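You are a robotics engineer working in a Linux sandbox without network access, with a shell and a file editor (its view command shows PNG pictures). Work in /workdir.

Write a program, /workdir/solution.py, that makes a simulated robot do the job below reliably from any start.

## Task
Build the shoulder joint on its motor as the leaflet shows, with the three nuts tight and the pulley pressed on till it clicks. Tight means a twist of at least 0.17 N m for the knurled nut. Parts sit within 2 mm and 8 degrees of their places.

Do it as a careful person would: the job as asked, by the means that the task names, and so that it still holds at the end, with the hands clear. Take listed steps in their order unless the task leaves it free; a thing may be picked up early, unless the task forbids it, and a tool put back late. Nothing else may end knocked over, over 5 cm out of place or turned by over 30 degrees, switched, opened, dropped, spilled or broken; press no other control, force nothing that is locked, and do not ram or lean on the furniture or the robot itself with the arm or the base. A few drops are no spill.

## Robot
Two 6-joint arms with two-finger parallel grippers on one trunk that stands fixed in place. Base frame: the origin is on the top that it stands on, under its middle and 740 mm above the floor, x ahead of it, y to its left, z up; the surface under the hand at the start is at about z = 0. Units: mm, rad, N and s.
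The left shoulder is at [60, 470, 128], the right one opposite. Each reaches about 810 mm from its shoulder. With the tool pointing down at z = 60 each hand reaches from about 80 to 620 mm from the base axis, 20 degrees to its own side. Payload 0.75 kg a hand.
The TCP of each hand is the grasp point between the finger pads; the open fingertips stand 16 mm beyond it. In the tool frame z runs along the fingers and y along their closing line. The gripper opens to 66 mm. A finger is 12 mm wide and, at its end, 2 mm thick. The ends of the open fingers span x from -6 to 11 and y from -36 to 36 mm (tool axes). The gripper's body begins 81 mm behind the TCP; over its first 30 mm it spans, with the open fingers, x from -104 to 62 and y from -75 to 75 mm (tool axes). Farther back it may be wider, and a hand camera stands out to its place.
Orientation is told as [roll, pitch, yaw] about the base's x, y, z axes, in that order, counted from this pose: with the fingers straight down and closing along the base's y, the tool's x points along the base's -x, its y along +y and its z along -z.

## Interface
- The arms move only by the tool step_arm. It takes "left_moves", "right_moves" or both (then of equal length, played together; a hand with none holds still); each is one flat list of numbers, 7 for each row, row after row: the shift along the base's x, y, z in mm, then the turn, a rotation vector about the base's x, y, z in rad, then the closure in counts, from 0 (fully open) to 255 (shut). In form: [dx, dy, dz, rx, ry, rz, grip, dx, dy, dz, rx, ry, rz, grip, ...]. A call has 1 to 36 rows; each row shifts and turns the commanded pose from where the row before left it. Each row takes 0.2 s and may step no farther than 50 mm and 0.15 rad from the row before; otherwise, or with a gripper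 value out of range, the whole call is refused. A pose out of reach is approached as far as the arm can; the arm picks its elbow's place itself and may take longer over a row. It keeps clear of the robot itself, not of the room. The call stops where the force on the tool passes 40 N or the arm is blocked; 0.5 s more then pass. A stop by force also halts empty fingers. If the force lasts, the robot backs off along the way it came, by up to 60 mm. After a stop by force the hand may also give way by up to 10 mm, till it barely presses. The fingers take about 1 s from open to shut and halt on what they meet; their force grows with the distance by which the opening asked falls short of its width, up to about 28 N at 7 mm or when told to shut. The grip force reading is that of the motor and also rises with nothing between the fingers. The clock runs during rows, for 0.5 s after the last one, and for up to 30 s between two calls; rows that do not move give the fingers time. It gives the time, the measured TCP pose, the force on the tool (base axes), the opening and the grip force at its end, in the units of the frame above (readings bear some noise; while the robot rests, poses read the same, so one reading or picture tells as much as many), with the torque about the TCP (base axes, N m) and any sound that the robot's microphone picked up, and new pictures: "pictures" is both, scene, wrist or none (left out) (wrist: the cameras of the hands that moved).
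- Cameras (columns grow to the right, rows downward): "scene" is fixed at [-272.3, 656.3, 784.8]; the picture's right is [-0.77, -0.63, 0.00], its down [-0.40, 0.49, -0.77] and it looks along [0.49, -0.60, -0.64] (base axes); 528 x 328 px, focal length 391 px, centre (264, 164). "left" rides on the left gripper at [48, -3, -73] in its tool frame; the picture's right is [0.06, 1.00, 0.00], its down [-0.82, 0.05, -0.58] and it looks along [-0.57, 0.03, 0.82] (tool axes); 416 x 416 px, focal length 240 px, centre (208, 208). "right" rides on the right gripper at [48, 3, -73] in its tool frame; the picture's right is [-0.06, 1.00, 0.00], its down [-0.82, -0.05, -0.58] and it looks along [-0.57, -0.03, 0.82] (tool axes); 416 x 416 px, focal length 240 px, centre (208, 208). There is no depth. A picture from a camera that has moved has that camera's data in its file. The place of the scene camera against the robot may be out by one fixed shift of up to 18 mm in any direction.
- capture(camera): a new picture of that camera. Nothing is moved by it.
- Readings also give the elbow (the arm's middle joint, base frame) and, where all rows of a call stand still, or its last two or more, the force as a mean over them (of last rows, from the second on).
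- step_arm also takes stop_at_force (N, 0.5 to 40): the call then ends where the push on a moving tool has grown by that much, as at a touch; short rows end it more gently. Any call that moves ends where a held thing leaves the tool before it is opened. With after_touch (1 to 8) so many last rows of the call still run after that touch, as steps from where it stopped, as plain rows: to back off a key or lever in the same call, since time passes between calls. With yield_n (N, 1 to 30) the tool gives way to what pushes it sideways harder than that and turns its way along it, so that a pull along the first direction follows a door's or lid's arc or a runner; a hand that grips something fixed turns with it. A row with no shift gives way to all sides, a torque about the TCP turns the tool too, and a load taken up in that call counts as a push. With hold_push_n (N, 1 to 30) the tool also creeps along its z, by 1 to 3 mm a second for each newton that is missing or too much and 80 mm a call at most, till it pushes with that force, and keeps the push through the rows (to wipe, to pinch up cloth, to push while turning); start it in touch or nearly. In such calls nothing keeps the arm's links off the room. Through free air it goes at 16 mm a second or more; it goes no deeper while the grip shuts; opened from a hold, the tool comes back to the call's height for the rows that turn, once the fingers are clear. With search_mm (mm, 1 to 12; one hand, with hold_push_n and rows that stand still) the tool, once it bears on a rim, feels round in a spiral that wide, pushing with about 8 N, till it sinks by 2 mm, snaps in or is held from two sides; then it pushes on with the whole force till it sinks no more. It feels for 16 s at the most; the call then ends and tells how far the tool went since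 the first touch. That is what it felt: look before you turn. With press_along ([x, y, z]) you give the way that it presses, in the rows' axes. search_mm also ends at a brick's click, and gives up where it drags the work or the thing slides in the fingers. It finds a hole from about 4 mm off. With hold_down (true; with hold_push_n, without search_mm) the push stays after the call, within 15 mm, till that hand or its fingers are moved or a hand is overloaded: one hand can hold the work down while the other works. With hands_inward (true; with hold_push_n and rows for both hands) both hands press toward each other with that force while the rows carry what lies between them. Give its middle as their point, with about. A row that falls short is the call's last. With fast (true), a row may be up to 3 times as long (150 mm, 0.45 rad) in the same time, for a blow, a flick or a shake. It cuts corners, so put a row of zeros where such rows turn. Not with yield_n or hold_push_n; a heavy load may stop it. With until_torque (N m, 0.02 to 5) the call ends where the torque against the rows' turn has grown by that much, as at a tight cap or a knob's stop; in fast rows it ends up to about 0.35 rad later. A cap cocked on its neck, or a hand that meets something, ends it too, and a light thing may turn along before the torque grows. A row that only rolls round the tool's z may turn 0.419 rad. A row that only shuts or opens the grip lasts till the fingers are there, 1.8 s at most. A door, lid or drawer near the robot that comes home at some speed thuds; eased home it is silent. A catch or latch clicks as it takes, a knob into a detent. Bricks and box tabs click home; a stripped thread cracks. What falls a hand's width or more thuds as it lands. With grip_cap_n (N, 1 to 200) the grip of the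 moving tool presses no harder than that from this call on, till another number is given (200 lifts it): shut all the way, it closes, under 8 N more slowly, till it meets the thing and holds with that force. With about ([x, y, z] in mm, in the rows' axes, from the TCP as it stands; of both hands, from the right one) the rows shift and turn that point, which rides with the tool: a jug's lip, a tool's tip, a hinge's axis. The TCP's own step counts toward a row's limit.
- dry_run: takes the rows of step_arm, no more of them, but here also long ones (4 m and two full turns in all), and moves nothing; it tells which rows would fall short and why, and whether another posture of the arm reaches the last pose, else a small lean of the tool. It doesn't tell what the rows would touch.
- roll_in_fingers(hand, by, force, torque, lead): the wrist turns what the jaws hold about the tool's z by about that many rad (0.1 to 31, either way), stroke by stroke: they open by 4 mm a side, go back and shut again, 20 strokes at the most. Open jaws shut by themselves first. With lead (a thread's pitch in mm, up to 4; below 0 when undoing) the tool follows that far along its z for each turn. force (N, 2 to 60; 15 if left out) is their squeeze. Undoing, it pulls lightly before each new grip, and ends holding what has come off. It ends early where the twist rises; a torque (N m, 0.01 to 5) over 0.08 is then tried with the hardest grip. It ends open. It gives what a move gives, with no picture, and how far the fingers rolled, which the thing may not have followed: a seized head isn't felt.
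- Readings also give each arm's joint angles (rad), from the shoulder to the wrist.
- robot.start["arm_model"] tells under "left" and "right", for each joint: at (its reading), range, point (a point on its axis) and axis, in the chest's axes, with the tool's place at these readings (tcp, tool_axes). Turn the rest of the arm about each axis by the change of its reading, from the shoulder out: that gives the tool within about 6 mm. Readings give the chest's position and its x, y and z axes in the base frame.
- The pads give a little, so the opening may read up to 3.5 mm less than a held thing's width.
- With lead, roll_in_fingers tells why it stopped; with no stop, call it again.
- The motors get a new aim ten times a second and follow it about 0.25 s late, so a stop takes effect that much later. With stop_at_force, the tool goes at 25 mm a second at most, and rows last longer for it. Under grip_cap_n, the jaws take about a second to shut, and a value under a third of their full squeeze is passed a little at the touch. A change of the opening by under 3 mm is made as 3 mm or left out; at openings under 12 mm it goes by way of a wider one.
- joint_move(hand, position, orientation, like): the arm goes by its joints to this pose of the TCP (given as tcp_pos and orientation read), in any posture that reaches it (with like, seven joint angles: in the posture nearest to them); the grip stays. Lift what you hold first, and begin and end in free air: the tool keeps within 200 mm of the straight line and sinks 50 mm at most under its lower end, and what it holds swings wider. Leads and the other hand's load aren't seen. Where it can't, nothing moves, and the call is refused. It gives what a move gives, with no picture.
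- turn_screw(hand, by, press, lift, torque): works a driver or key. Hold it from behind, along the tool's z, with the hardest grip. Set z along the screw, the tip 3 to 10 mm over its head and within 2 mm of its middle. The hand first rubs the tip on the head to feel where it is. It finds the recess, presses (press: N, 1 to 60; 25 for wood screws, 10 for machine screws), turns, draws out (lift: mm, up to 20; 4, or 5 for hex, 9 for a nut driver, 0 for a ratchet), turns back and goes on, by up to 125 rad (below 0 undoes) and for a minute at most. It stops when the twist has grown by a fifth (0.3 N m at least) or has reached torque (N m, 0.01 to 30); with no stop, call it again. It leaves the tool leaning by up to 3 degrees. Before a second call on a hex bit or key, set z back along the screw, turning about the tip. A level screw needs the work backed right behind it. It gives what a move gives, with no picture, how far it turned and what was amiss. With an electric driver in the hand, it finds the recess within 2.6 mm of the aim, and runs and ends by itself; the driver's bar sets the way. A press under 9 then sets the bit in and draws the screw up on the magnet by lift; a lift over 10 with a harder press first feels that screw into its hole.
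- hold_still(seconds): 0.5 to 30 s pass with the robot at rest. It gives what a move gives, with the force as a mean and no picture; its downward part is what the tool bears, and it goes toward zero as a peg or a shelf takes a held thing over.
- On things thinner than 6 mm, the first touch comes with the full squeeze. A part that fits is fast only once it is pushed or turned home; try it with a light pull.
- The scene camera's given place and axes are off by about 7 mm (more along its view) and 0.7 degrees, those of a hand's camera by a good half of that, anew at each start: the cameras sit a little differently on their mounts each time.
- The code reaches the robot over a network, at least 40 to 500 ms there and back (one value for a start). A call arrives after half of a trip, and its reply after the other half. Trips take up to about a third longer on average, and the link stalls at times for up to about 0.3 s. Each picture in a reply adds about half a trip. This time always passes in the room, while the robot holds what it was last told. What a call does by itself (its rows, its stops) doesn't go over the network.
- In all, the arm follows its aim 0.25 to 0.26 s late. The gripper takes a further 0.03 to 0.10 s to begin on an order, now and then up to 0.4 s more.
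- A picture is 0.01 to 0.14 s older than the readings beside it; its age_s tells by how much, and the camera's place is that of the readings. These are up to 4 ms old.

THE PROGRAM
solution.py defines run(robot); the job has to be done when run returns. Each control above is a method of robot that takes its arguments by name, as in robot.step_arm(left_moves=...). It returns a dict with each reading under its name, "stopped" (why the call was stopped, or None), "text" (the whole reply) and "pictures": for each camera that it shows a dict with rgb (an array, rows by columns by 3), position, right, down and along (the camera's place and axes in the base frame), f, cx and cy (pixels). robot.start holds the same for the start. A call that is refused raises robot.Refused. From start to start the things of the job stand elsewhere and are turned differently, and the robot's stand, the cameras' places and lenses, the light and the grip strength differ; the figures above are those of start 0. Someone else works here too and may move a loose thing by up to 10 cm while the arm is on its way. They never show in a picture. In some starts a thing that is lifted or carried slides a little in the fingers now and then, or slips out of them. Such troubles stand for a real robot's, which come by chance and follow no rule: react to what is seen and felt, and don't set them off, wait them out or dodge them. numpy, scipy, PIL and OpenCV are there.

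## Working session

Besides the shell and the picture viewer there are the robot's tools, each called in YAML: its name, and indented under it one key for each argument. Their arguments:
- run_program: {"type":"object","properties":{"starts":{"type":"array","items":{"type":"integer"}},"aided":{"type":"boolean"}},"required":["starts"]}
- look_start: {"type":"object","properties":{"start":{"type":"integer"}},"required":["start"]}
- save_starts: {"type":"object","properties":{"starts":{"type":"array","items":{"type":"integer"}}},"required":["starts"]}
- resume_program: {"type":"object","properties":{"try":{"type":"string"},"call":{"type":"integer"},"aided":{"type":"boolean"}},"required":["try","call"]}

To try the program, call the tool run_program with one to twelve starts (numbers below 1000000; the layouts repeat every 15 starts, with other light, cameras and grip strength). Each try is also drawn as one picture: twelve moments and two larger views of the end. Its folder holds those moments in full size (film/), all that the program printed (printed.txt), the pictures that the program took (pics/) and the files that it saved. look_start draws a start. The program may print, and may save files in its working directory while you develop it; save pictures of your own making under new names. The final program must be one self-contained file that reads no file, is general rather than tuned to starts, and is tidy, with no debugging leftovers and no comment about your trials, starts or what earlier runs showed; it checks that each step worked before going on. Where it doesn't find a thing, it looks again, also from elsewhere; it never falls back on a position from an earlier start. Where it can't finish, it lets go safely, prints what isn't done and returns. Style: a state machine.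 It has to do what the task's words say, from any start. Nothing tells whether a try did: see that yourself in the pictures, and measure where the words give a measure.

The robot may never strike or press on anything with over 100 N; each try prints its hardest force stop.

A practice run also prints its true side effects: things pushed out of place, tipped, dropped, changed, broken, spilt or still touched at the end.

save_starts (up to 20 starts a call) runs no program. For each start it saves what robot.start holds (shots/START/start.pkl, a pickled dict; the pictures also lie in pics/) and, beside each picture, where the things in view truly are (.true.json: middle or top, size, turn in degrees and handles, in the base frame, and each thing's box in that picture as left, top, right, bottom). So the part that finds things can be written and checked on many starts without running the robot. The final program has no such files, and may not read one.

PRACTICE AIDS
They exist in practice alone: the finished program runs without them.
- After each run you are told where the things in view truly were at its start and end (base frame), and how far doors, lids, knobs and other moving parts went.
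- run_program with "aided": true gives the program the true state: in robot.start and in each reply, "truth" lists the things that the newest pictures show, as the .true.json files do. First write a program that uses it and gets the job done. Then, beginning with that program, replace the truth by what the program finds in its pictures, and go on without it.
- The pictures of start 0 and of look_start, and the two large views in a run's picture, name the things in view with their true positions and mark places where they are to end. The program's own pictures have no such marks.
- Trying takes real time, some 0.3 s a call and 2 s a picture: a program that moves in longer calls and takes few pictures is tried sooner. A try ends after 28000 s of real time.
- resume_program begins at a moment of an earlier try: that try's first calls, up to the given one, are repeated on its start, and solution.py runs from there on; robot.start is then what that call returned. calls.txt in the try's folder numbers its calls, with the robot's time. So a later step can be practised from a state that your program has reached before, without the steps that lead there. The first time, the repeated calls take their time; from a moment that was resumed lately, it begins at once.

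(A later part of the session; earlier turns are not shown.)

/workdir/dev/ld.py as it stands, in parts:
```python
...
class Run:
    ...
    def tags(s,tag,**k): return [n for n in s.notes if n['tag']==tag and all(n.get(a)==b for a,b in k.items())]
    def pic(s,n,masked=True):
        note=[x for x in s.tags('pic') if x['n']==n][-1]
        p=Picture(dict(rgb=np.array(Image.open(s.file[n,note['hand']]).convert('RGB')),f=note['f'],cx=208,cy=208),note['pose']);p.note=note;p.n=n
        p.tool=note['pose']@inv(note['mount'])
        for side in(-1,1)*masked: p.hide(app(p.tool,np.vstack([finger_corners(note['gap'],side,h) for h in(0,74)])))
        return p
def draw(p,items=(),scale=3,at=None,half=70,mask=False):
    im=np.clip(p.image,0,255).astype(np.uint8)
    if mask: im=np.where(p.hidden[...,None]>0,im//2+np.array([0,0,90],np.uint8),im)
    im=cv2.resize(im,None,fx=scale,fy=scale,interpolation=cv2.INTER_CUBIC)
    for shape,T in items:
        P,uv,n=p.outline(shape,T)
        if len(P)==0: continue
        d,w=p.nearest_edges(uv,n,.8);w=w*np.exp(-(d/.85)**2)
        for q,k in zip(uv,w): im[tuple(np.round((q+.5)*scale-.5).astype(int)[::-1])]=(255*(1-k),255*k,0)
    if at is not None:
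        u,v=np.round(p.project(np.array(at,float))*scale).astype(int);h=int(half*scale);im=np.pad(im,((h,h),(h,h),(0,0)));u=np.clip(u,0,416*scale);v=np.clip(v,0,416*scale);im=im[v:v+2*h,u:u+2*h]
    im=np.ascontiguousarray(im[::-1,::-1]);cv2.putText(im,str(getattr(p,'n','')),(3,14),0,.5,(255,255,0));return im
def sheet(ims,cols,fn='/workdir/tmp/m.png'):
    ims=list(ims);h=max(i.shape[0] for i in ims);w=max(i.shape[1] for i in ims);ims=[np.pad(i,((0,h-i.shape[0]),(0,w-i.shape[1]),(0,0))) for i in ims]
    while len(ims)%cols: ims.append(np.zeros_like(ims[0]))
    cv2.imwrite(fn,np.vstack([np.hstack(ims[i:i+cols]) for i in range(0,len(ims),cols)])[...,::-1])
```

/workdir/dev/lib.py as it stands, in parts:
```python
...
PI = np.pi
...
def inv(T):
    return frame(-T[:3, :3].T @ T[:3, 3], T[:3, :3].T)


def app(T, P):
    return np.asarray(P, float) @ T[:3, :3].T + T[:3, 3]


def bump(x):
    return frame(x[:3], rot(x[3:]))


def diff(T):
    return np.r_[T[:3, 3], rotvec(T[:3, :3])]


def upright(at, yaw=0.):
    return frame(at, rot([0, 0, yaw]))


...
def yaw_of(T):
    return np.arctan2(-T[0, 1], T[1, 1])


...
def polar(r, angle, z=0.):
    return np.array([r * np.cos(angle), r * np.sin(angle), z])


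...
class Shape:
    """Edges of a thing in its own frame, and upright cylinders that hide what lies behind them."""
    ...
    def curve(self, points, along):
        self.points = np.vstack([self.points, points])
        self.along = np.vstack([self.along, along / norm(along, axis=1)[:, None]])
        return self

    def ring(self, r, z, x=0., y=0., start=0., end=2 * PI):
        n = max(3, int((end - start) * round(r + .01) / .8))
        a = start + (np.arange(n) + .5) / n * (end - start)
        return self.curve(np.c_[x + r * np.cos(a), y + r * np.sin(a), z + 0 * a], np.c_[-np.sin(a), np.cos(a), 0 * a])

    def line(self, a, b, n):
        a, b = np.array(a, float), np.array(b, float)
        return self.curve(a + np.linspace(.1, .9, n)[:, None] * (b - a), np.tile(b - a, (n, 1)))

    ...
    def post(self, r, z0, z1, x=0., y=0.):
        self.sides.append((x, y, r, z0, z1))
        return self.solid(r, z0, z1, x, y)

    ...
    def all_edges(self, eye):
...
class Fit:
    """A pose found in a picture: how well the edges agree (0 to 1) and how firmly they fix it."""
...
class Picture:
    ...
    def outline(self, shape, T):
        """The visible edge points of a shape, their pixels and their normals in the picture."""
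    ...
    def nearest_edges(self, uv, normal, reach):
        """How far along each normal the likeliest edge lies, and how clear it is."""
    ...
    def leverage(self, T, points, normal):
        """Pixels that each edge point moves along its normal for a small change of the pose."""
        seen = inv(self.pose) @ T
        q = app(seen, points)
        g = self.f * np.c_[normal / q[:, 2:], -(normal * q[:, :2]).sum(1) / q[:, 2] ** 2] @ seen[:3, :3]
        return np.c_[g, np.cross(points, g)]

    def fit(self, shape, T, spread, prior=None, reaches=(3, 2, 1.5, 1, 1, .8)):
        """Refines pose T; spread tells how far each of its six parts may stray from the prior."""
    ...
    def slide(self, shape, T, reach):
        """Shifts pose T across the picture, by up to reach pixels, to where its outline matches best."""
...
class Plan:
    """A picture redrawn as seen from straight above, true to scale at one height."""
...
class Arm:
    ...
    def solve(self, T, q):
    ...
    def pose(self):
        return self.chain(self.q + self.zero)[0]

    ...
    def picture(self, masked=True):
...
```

View /workdir/tmp/m1.png

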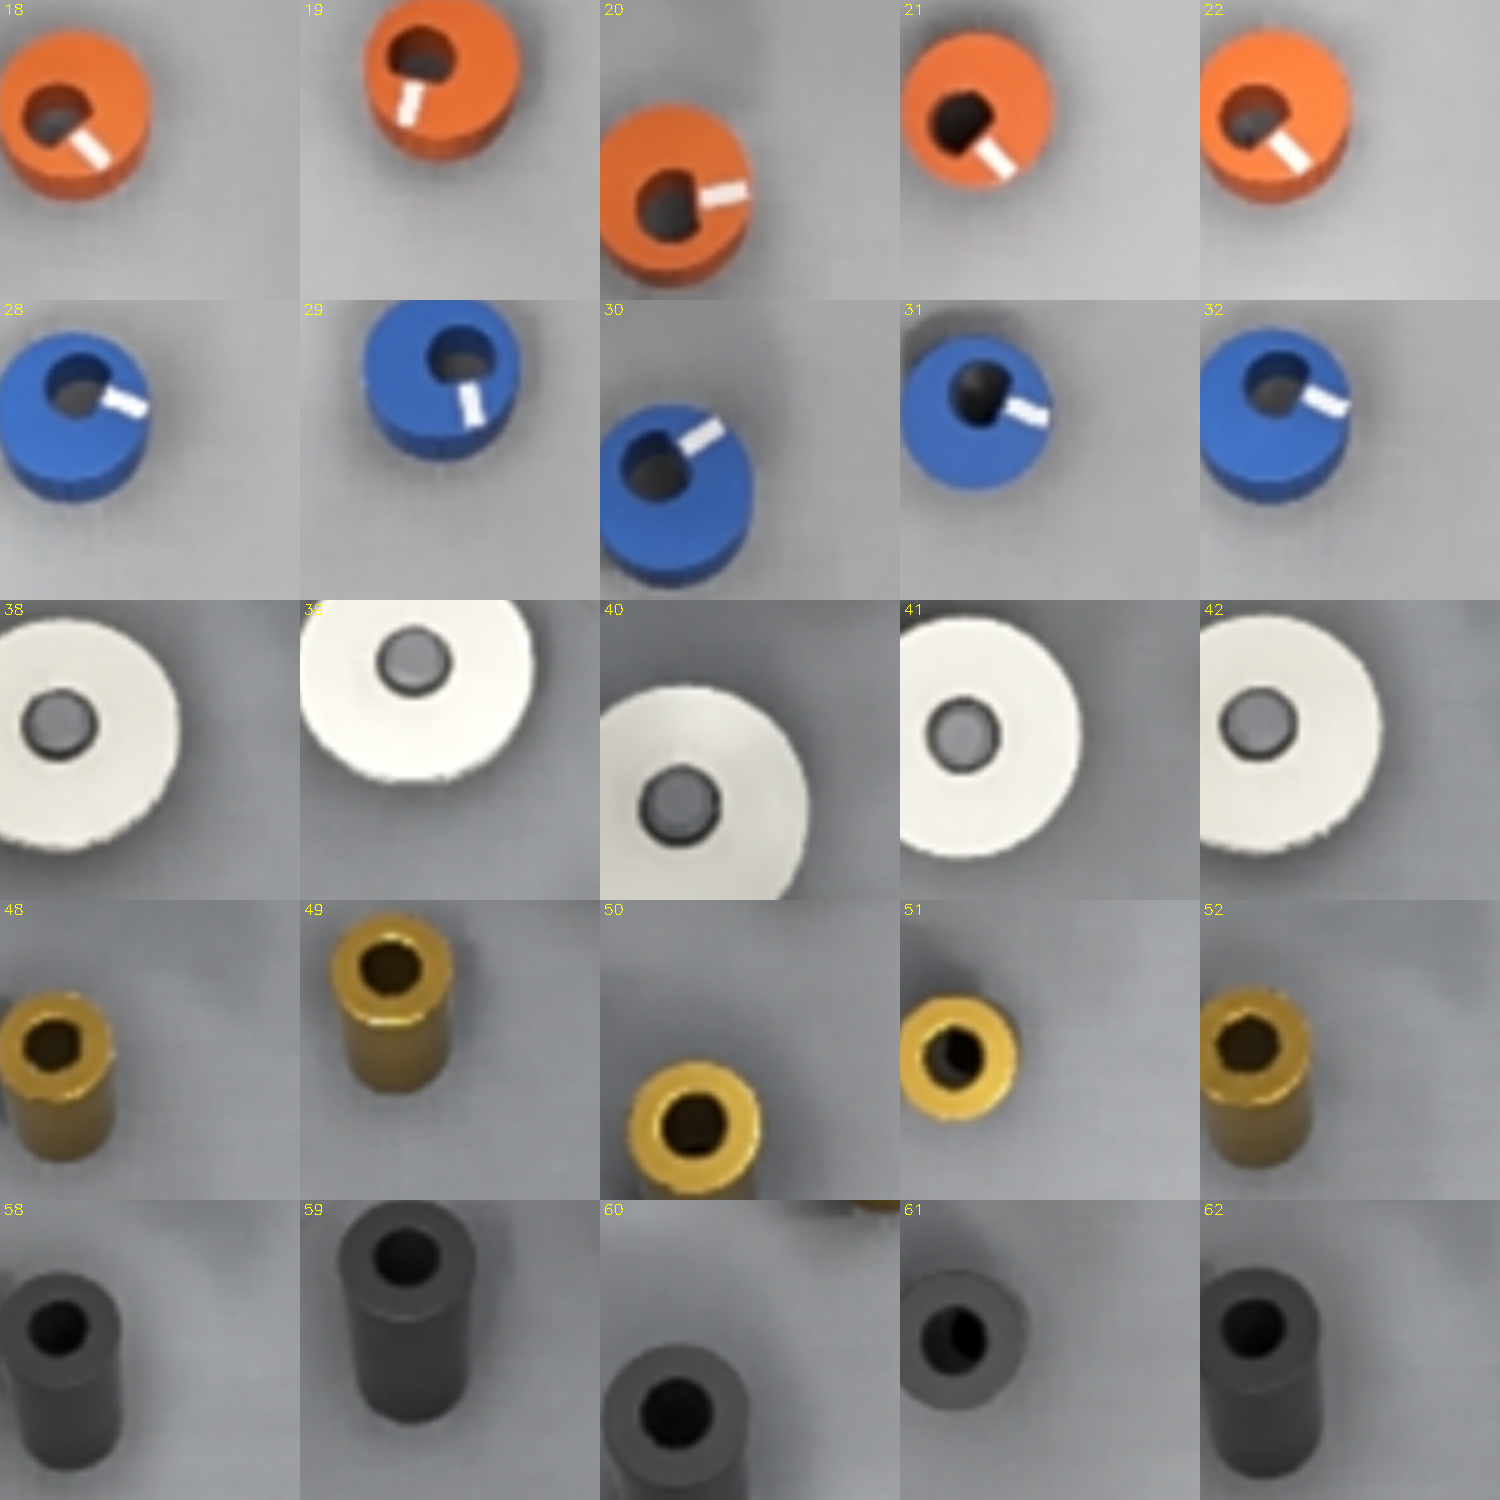

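View /workdir/tmp/m2.png

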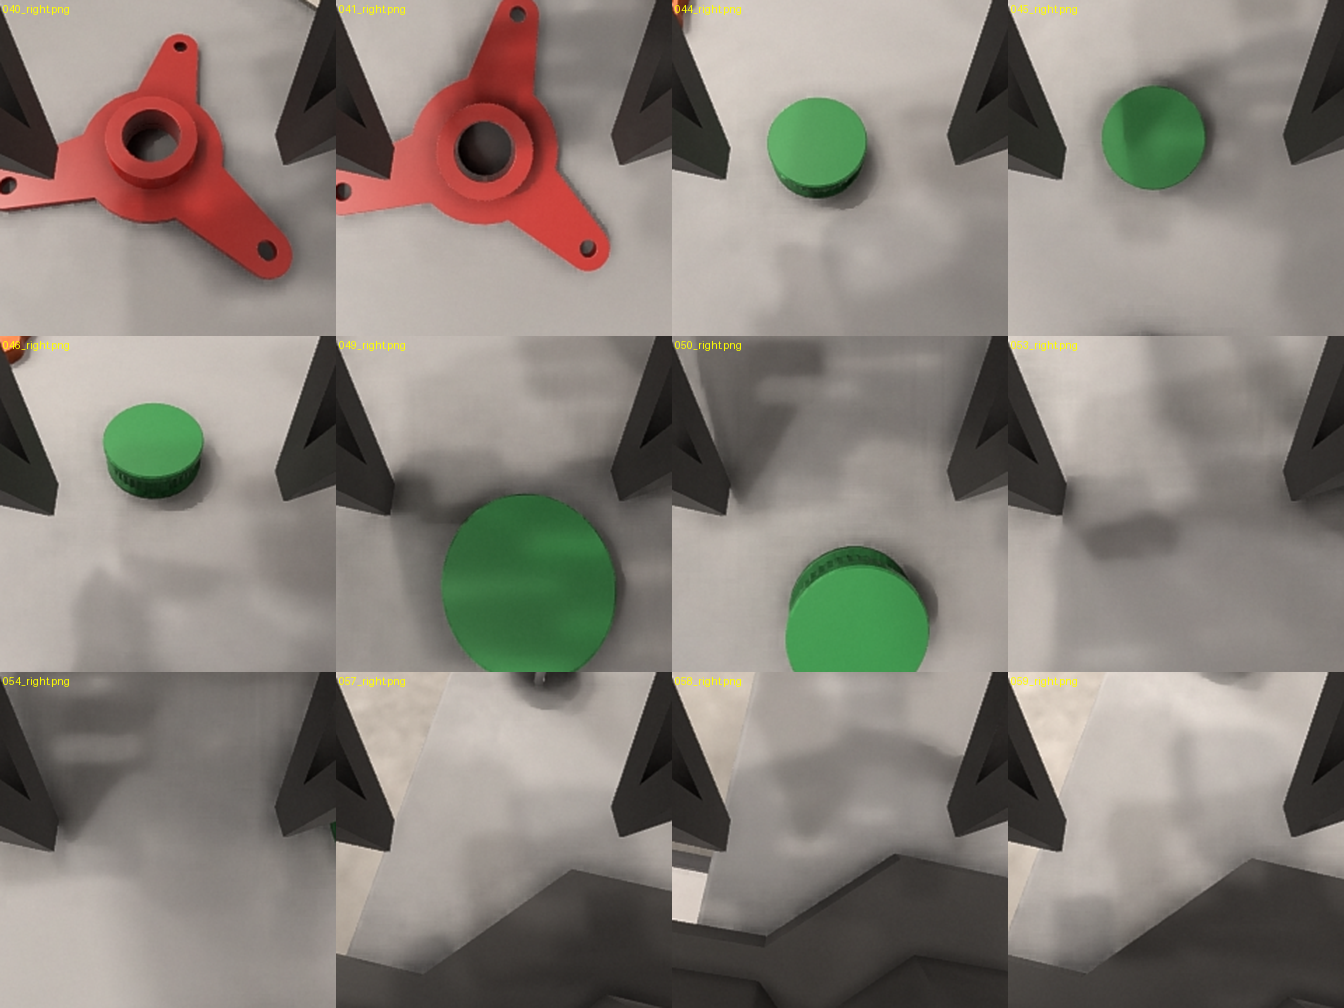

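```bash
cd /workdir/dev; sed -i 's/u=np.clip(u,0,416\*scale);v=np.clip(v,0,416\*scale)/u=int(np.clip(u,0,416*scale));v=int(np.clip(v,0,416*scale))/' ld.py
cat > pf.py <<'E'
from ld import *
def pfit(make,par,groups,prior={},iters=10,zs=1.,show=None,start=4):
    """groups: list of (pictures, pose). Fits shape parameters, one pose a group and a small camera error a picture."""
    keys=list(par);v=np.array([par[k] for k in keys],float);v0=v.copy();K=len(keys)
    poses=[T for _,T in groups];z0=[T[2,3] for T in poses];views=[(g,p) for g,(ps,_) in enumerate(groups) for p in ps];cam=np.zeros((len(views),6))
    for it in range(iters):
        N=K+6*len(groups)+6*len(views);H=np.zeros((N,N));b=np.zeros(N);sc=[]
        for i,k in enumerate(keys): w=1/prior.get(k,3)**2;H[i,i]+=w;b[i]-=w*(v[i]-v0[i])
        for g,T in enumerate(poses):
            sl=slice(K+6*g,K+6*g+6);W=np.diag(1/np.array([20,20,zs,.004,.004,1])**2);H[sl,sl]+=W;b[sl]-=W@diff(inv(upright((*T[:2,3],z0[g]),yaw_of(T)))@T)
        S=make(**dict(zip(keys,v)));Sd=[make(**dict(zip(keys,v+1e-4*e))) for e in np.eye(K)];reach=max(.8,start*.7**it)
        for k,(g,p) in enumerate(views):
            T=poses[g]@bump(cam[k]);P,uv,n=p.outline(S,T);sg=slice(K+6*g,K+6*g+6);sv=slice(K+6*len(groups)+6*k,K+6*len(groups)+6*k+6)
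            W=np.diag(1/np.array([.3,.3,.2,.002,.002,.002])**2);H[sv,sv]+=W;b[sv]-=W@cam[k]
            if len(P)<10: continue
            eye=app(inv(T),p.pose[:3,3]);A0=S.all_edges(eye)[0]
            from scipy.spatial import cKDTree
            j=cKDTree(A0).query(P)[1];d,w=p.nearest_edges(uv,n,reach);sc.append((w*np.exp(-(d/.85)**2)).mean());w=w/(1+(d/(.6*reach))**2)**2
            L=p.leverage(T,P,n);A=np.zeros((len(P),N));A[:,sg]=L;A[:,sv]=L
            for i in range(K):
                A1=Sd[i].all_edges(eye)[0]
                if len(A1)==len(A0): A[:,i]=(L[:,:3]*(A1-A0)[j]).sum(1)/1e-4
            H+=A.T@(A*w[:,None]);b+=A.T@(w*d)
        x=np.linalg.solve(H,b);v+=x[:K];poses=[T@bump(x[K+6*g:K+6*g+6]) for g,T in enumerate(poses)];cam+=x[K+6*len(groups):].reshape(-1,6)
    sd=np.sqrt(np.diag(np.linalg.inv(H)))
    print(', '.join('%s=%.2f(%.2f)'%t for t in zip(keys,v,sd)),'| dz',np.array([T[2,3] for T in poses])-z0,'yaw',np.degrees([yaw_of(T) for T in poses]),'scores',np.array(sc))
    return S,[(p,poses[g]@bump(cam[k])) for k,(g,p) in enumerate(views)]
def locate(ps,shape,at,yaws,reach=60):
    best=Fit(None)
    for yaw in yaws:
        T=upright(at,yaw);T=ps[0].slide(shape,T,reach);c=ps[0].pose[:3,3];T[:3,3]=c+(T[:3,3]-c)*(at[2]-c[2])/(T[2,3]-c[2])
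        f=ps[0].fit(shape,T,(5,5,1,.003,.003,.3));best=max(best,f,key=lambda f:f.score)
    T=best.pose;T[2,3]=at[2];return T
def groups(runs,name,shape,yaws,z):
    G=[]
    for R in runs:
        C=[n for n in R.tags('close') if name in n['name']]
        if C: ps=[R.pic(n['n']) for n in C];G.append((ps,locate(ps,shape,np.r_[C[0]['at'][:2],z],yaws)))
    return G
def tube(r,h,bore,ch=0): return Shape().post(r,0,h-ch).ring(r,0).ring(r,h-ch).ring(bore,h)
def cam(e,r,h,bore,flat,m0,m1,mw,mz):
    a=np.arccos(flat/bore);w=bore*np.sin(a)
    s=Shape().post(r,0,h,e).ring(r,0,e).ring(r,h,e).ring(bore,h,start=-PI/2+a,end=1.5*PI-a)
    s.line((-w,-flat,h),(-mw-.3,-flat,h),2).line((w,-flat,h),(mw+.3,-flat,h),2)
    return s.line((-mw,-m0,h+mz),(-mw,-m1,h+mz),10).line((mw,-m0,h+mz),(mw,-m1,h+mz),10).line((-mw,-m1,h+mz),(mw,-m1,h+mz),3)
def lobes(R,rr,e,n=220):
    t=np.arange(n)*2*PI/n;c=R*np.exp(1j*t)-e*np.exp(6j*t);d=1j*(R*np.exp(1j*t)-6*e*np.exp(6j*t));d/=abs(d);c=c+1j*d*rr
    return np.c_[c.real,c.imag,0*t],np.c_[d.real,d.imag,0*t]
def disc(rr,e,h,bore,rh,hr,ha):
    P,D=lobes(35,rr,e);s=Shape().curve(P+[0,0,h],D).ring(bore,h)
    for k in range(5): x,y,_=polar(rh,ha+k*2*PI/5);s.ring(hr,h,x,y)
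    return s
def hub(rf,z0,z1,rs,z2,rt,z3,c2,c3,rp,pr,pz):
    s=Shape().post(rf,z0,z1).ring(rf,z0).ring(rf,z1).post(rs,z1,z2-c2).ring(rs,z1).ring(rs-c2,z2).post(rt,z2,z3-c3).ring(rt,z2).ring(rt-c3,z3)
    for k in range(5): x,y,_=polar(rp,k*2*PI/5);s.post(pr,pz,z0,x,y).ring(pr,pz,x,y)
    return s
E
cat > t11.py <<'E'
from pf import *
RS=[Run('007_start0'),Run('007_start8'),Run('007_start4')];ims=[]
Y=np.arange(12)*PI/6
def go(name,make,par,yaws,z,runs=RS,half=36,scale=4,**k):
    print(name,end=': ');S,V=pfit(make,par,groups(runs,name,make(**par),yaws,z),**k)
    ims.extend(draw(p,[(S,T)],scale,app(T,(0,0,par.get('h',50)*.6)),half) for p,T in V[1:5:3])
go('orange cam',cam,dict(e=2.5,r=9.4,h=9,bore=4.5,flat=3.2,m0=3.6,m1=9,mw=1.2,mz=.1),Y,0,RS[:2])
go('blue cam',cam,dict(e=-2.5,r=9.4,h=9,bore=4.5,flat=3.2,m0=3.6,m1=9,mw=1.2,mz=.1),Y,0)
go('washer',lambda r,h,bore:tube(r,h,bore),dict(r=13.2,h=3,bore=4.6),[0],16)
go('roller',tube,dict(r=6.25,h=21,bore=3.3,ch=.3),[0],8)
go('sleeve',tube,dict(r=6.75,h=29,bore=3.3,ch=.1),[0],8)
for ha in(0,PI/5): go('orange lobed',disc,dict(rr=6.5,e=2.5,h=9,bore=9.8,rh=18,hr=5,ha=ha),np.arange(6)*PI/15,0,half=72,scale=2,prior=dict(h=.01))
go('hub',hub,dict(rf=22.5,z0=20,z1=25,rs=9.5,z2=44,rt=5.5,z3=54,c2=1,c3=1,rp=18,pr=2.3,pz=1),np.arange(6)*PI/15,0,half=72,scale=2,start=7,iters=14)
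sheet(ims,6)
E
python3 t11.py
```

```text
orange cam: e=2.48(0.06), r=9.46(0.03), h=8.38(0.24), bore=4.19(0.05), flat=2.85(0.11), m0=3.60(3.00), m1=8.80(0.14), mw=1.09(0.04), mz=0.29(0.26) | dz [-0.49 -0.23] yaw [ -99.08 -107.26] scores [0.94 0.94 0.9  0.94 0.95 0.94 0.94 0.92 0.94 0.94]
blue cam: e=-2.52(0.05), r=9.46(0.03), h=8.45(0.19), bore=4.22(0.04), flat=2.94(0.10), m0=3.60(3.00), m1=8.67(0.10), mw=1.10(0.04), mz=0.20(0.21) | dz [-0.33  0.03  1.32] yaw [-82.   -83.3  -87.96] scores [0.92 0.93 0.89 0.89 0.92 0.89 0.9  0.91 0.88 0.92 0.85 0.84 0.83 0.82 0.85]
washer: r=13.60(0.03), h=1.26(0.17), bore=4.39(0.03) | dz [0.58 0.17 1.61] yaw [-0. -0. -0.] scores [0.9  0.91 0.93 0.98 0.91 0.9  0.93 0.9  0.98 0.92 0.88 0.87 0.87 0.97 0.85]
roller: r=6.40(0.03), h=20.72(0.24), bore=3.25(0.03), ch=0.17(0.15) | dz [-0.54 -0.53 -0.08] yaw [-0.  0.  0.] scores [0.86 0.86 0.87 0.89 0.86 0.85 0.83 0.87 0.92 0.86 0.76 0.7  0.78 0.88 0.75]
sleeve: r=6.95(0.04), h=28.70(0.33), bore=3.32(0.05), ch=0.17(0.20) | dz [-0.45 -0.22  0.22] yaw [-0.  0.  0.] scores [0.77 0.87 0.78 0.76 0.8  0.85 0.7 ]
orange lobed: rr=6.76(0.10), e=2.47(0.03), h=9.00(0.01), bore=9.61(0.04), rh=18.06(0.07), hr=5.19(0.03), ha=0.00(0.00) | dz [-0.4] yaw [47.68] scores [0.96 0.95 0.95 0.95 0.96]
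orange lobed: rr=6.76(0.10), e=2.47(0.03), h=9.00(0.01), bore=9.61(0.04), rh=16.64(0.17), hr=5.81(0.05), ha=0.63(0.00) | dz [-0.43] yaw [47.68] scores [0.62 0.61 0.61 0.61 0.61]
hub: rf=22.90(0.08), z0=23.24(0.92), z1=23.25(0.92), rs=10.91(0.10), z2=43.95(0.91), rt=5.82(0.07), z3=53.21(0.90), c2=0.99(0.10), c3=1.03(0.08), rp=17.88(1.01), pr=2.34(0.64), pz=1.09(2.81) | dz [0.08] yaw [64.7] scores [0.93 0.92 0.88 0.81 0.94]
```

View /workdir/tmp/m.png

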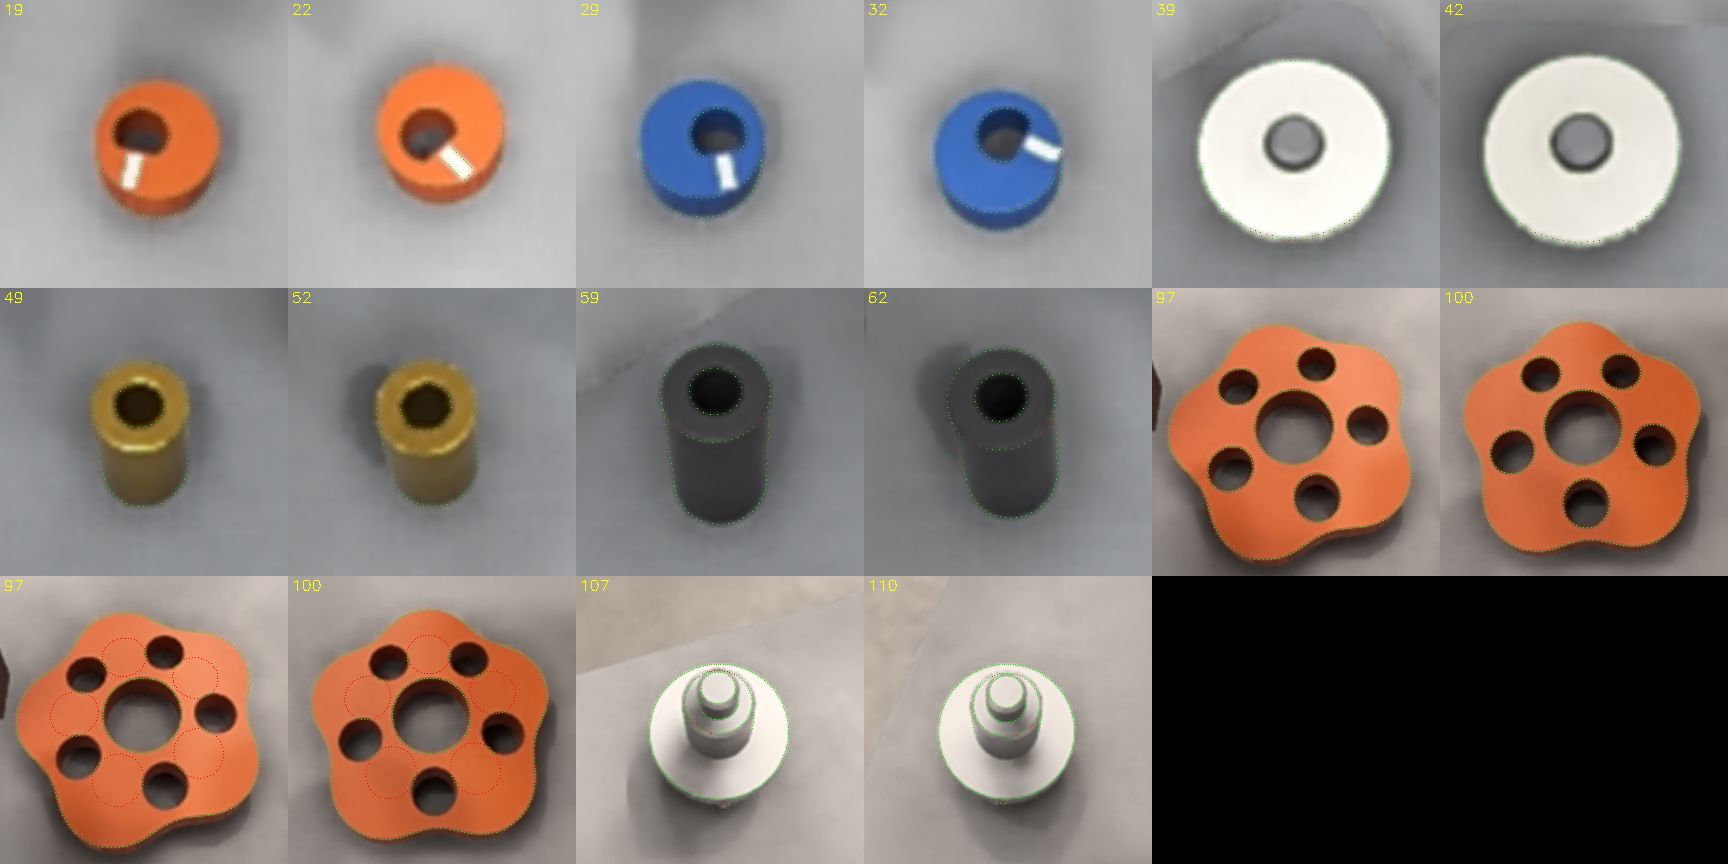

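```bash
cd /workdir/dev; cat > t12.py <<'E'
from pf import *
from xlib import ori
# rough sizes of nut, cover and pulley from the survey views
R=Run('007_start0');P=[R.pic(n['n']) for n in R.tags('survey')];ims=[]
def top(p,z,c,half,cell):
    im=np.clip(Plan(p,z,c,half,cell).image,0,255).astype(np.uint8)[::-1].copy();n=len(im)
    for k in range(-6,7): cv2.line(im,(n//2+int(k*10/cell),n//2-4),(n//2+int(k*10/cell),n//2+4),(255,255,0));cv2.line(im,(n//2-4,n//2+int(k*10/cell)),(n//2+4,n//2+int(k*10/cell)),(255,255,0))
    return im
def hit(p,u,v,z): d=p.pose[:3,:3]@np.r_[(np.array([415-u,415-v])-p.centre)/p.f,1];return p.pose[:3,3]+d*(z-p.pose[2,3])/d[2]
c=hit(P[6],151,258,17);print(c);ims+=[top(P[6],z,c,75,.3) for z in(5,17)]
for z in(10,14,18,22): print(z,hit(P[7],237,319,z),hit(P[1],178,71,z))
ims.append(top(P[7],15,hit(P[7],237,319,15),75,.3));sheet(ims,3)
E
python3 t12.py
```

```text
[ 297.94 -186.97   17.  ]
10 [ 140.05 -303.31   10.  ] [ 151.64 -290.36   10.  ]
14 [ 139.52 -303.35   14.  ] [ 150.4  -283.97   14.  ]
18 [ 138.98 -303.39   18.  ] [ 149.16 -277.58   18.  ]
22 [ 138.45 -303.43   22.  ] [ 147.91 -271.19   22.  ]
```

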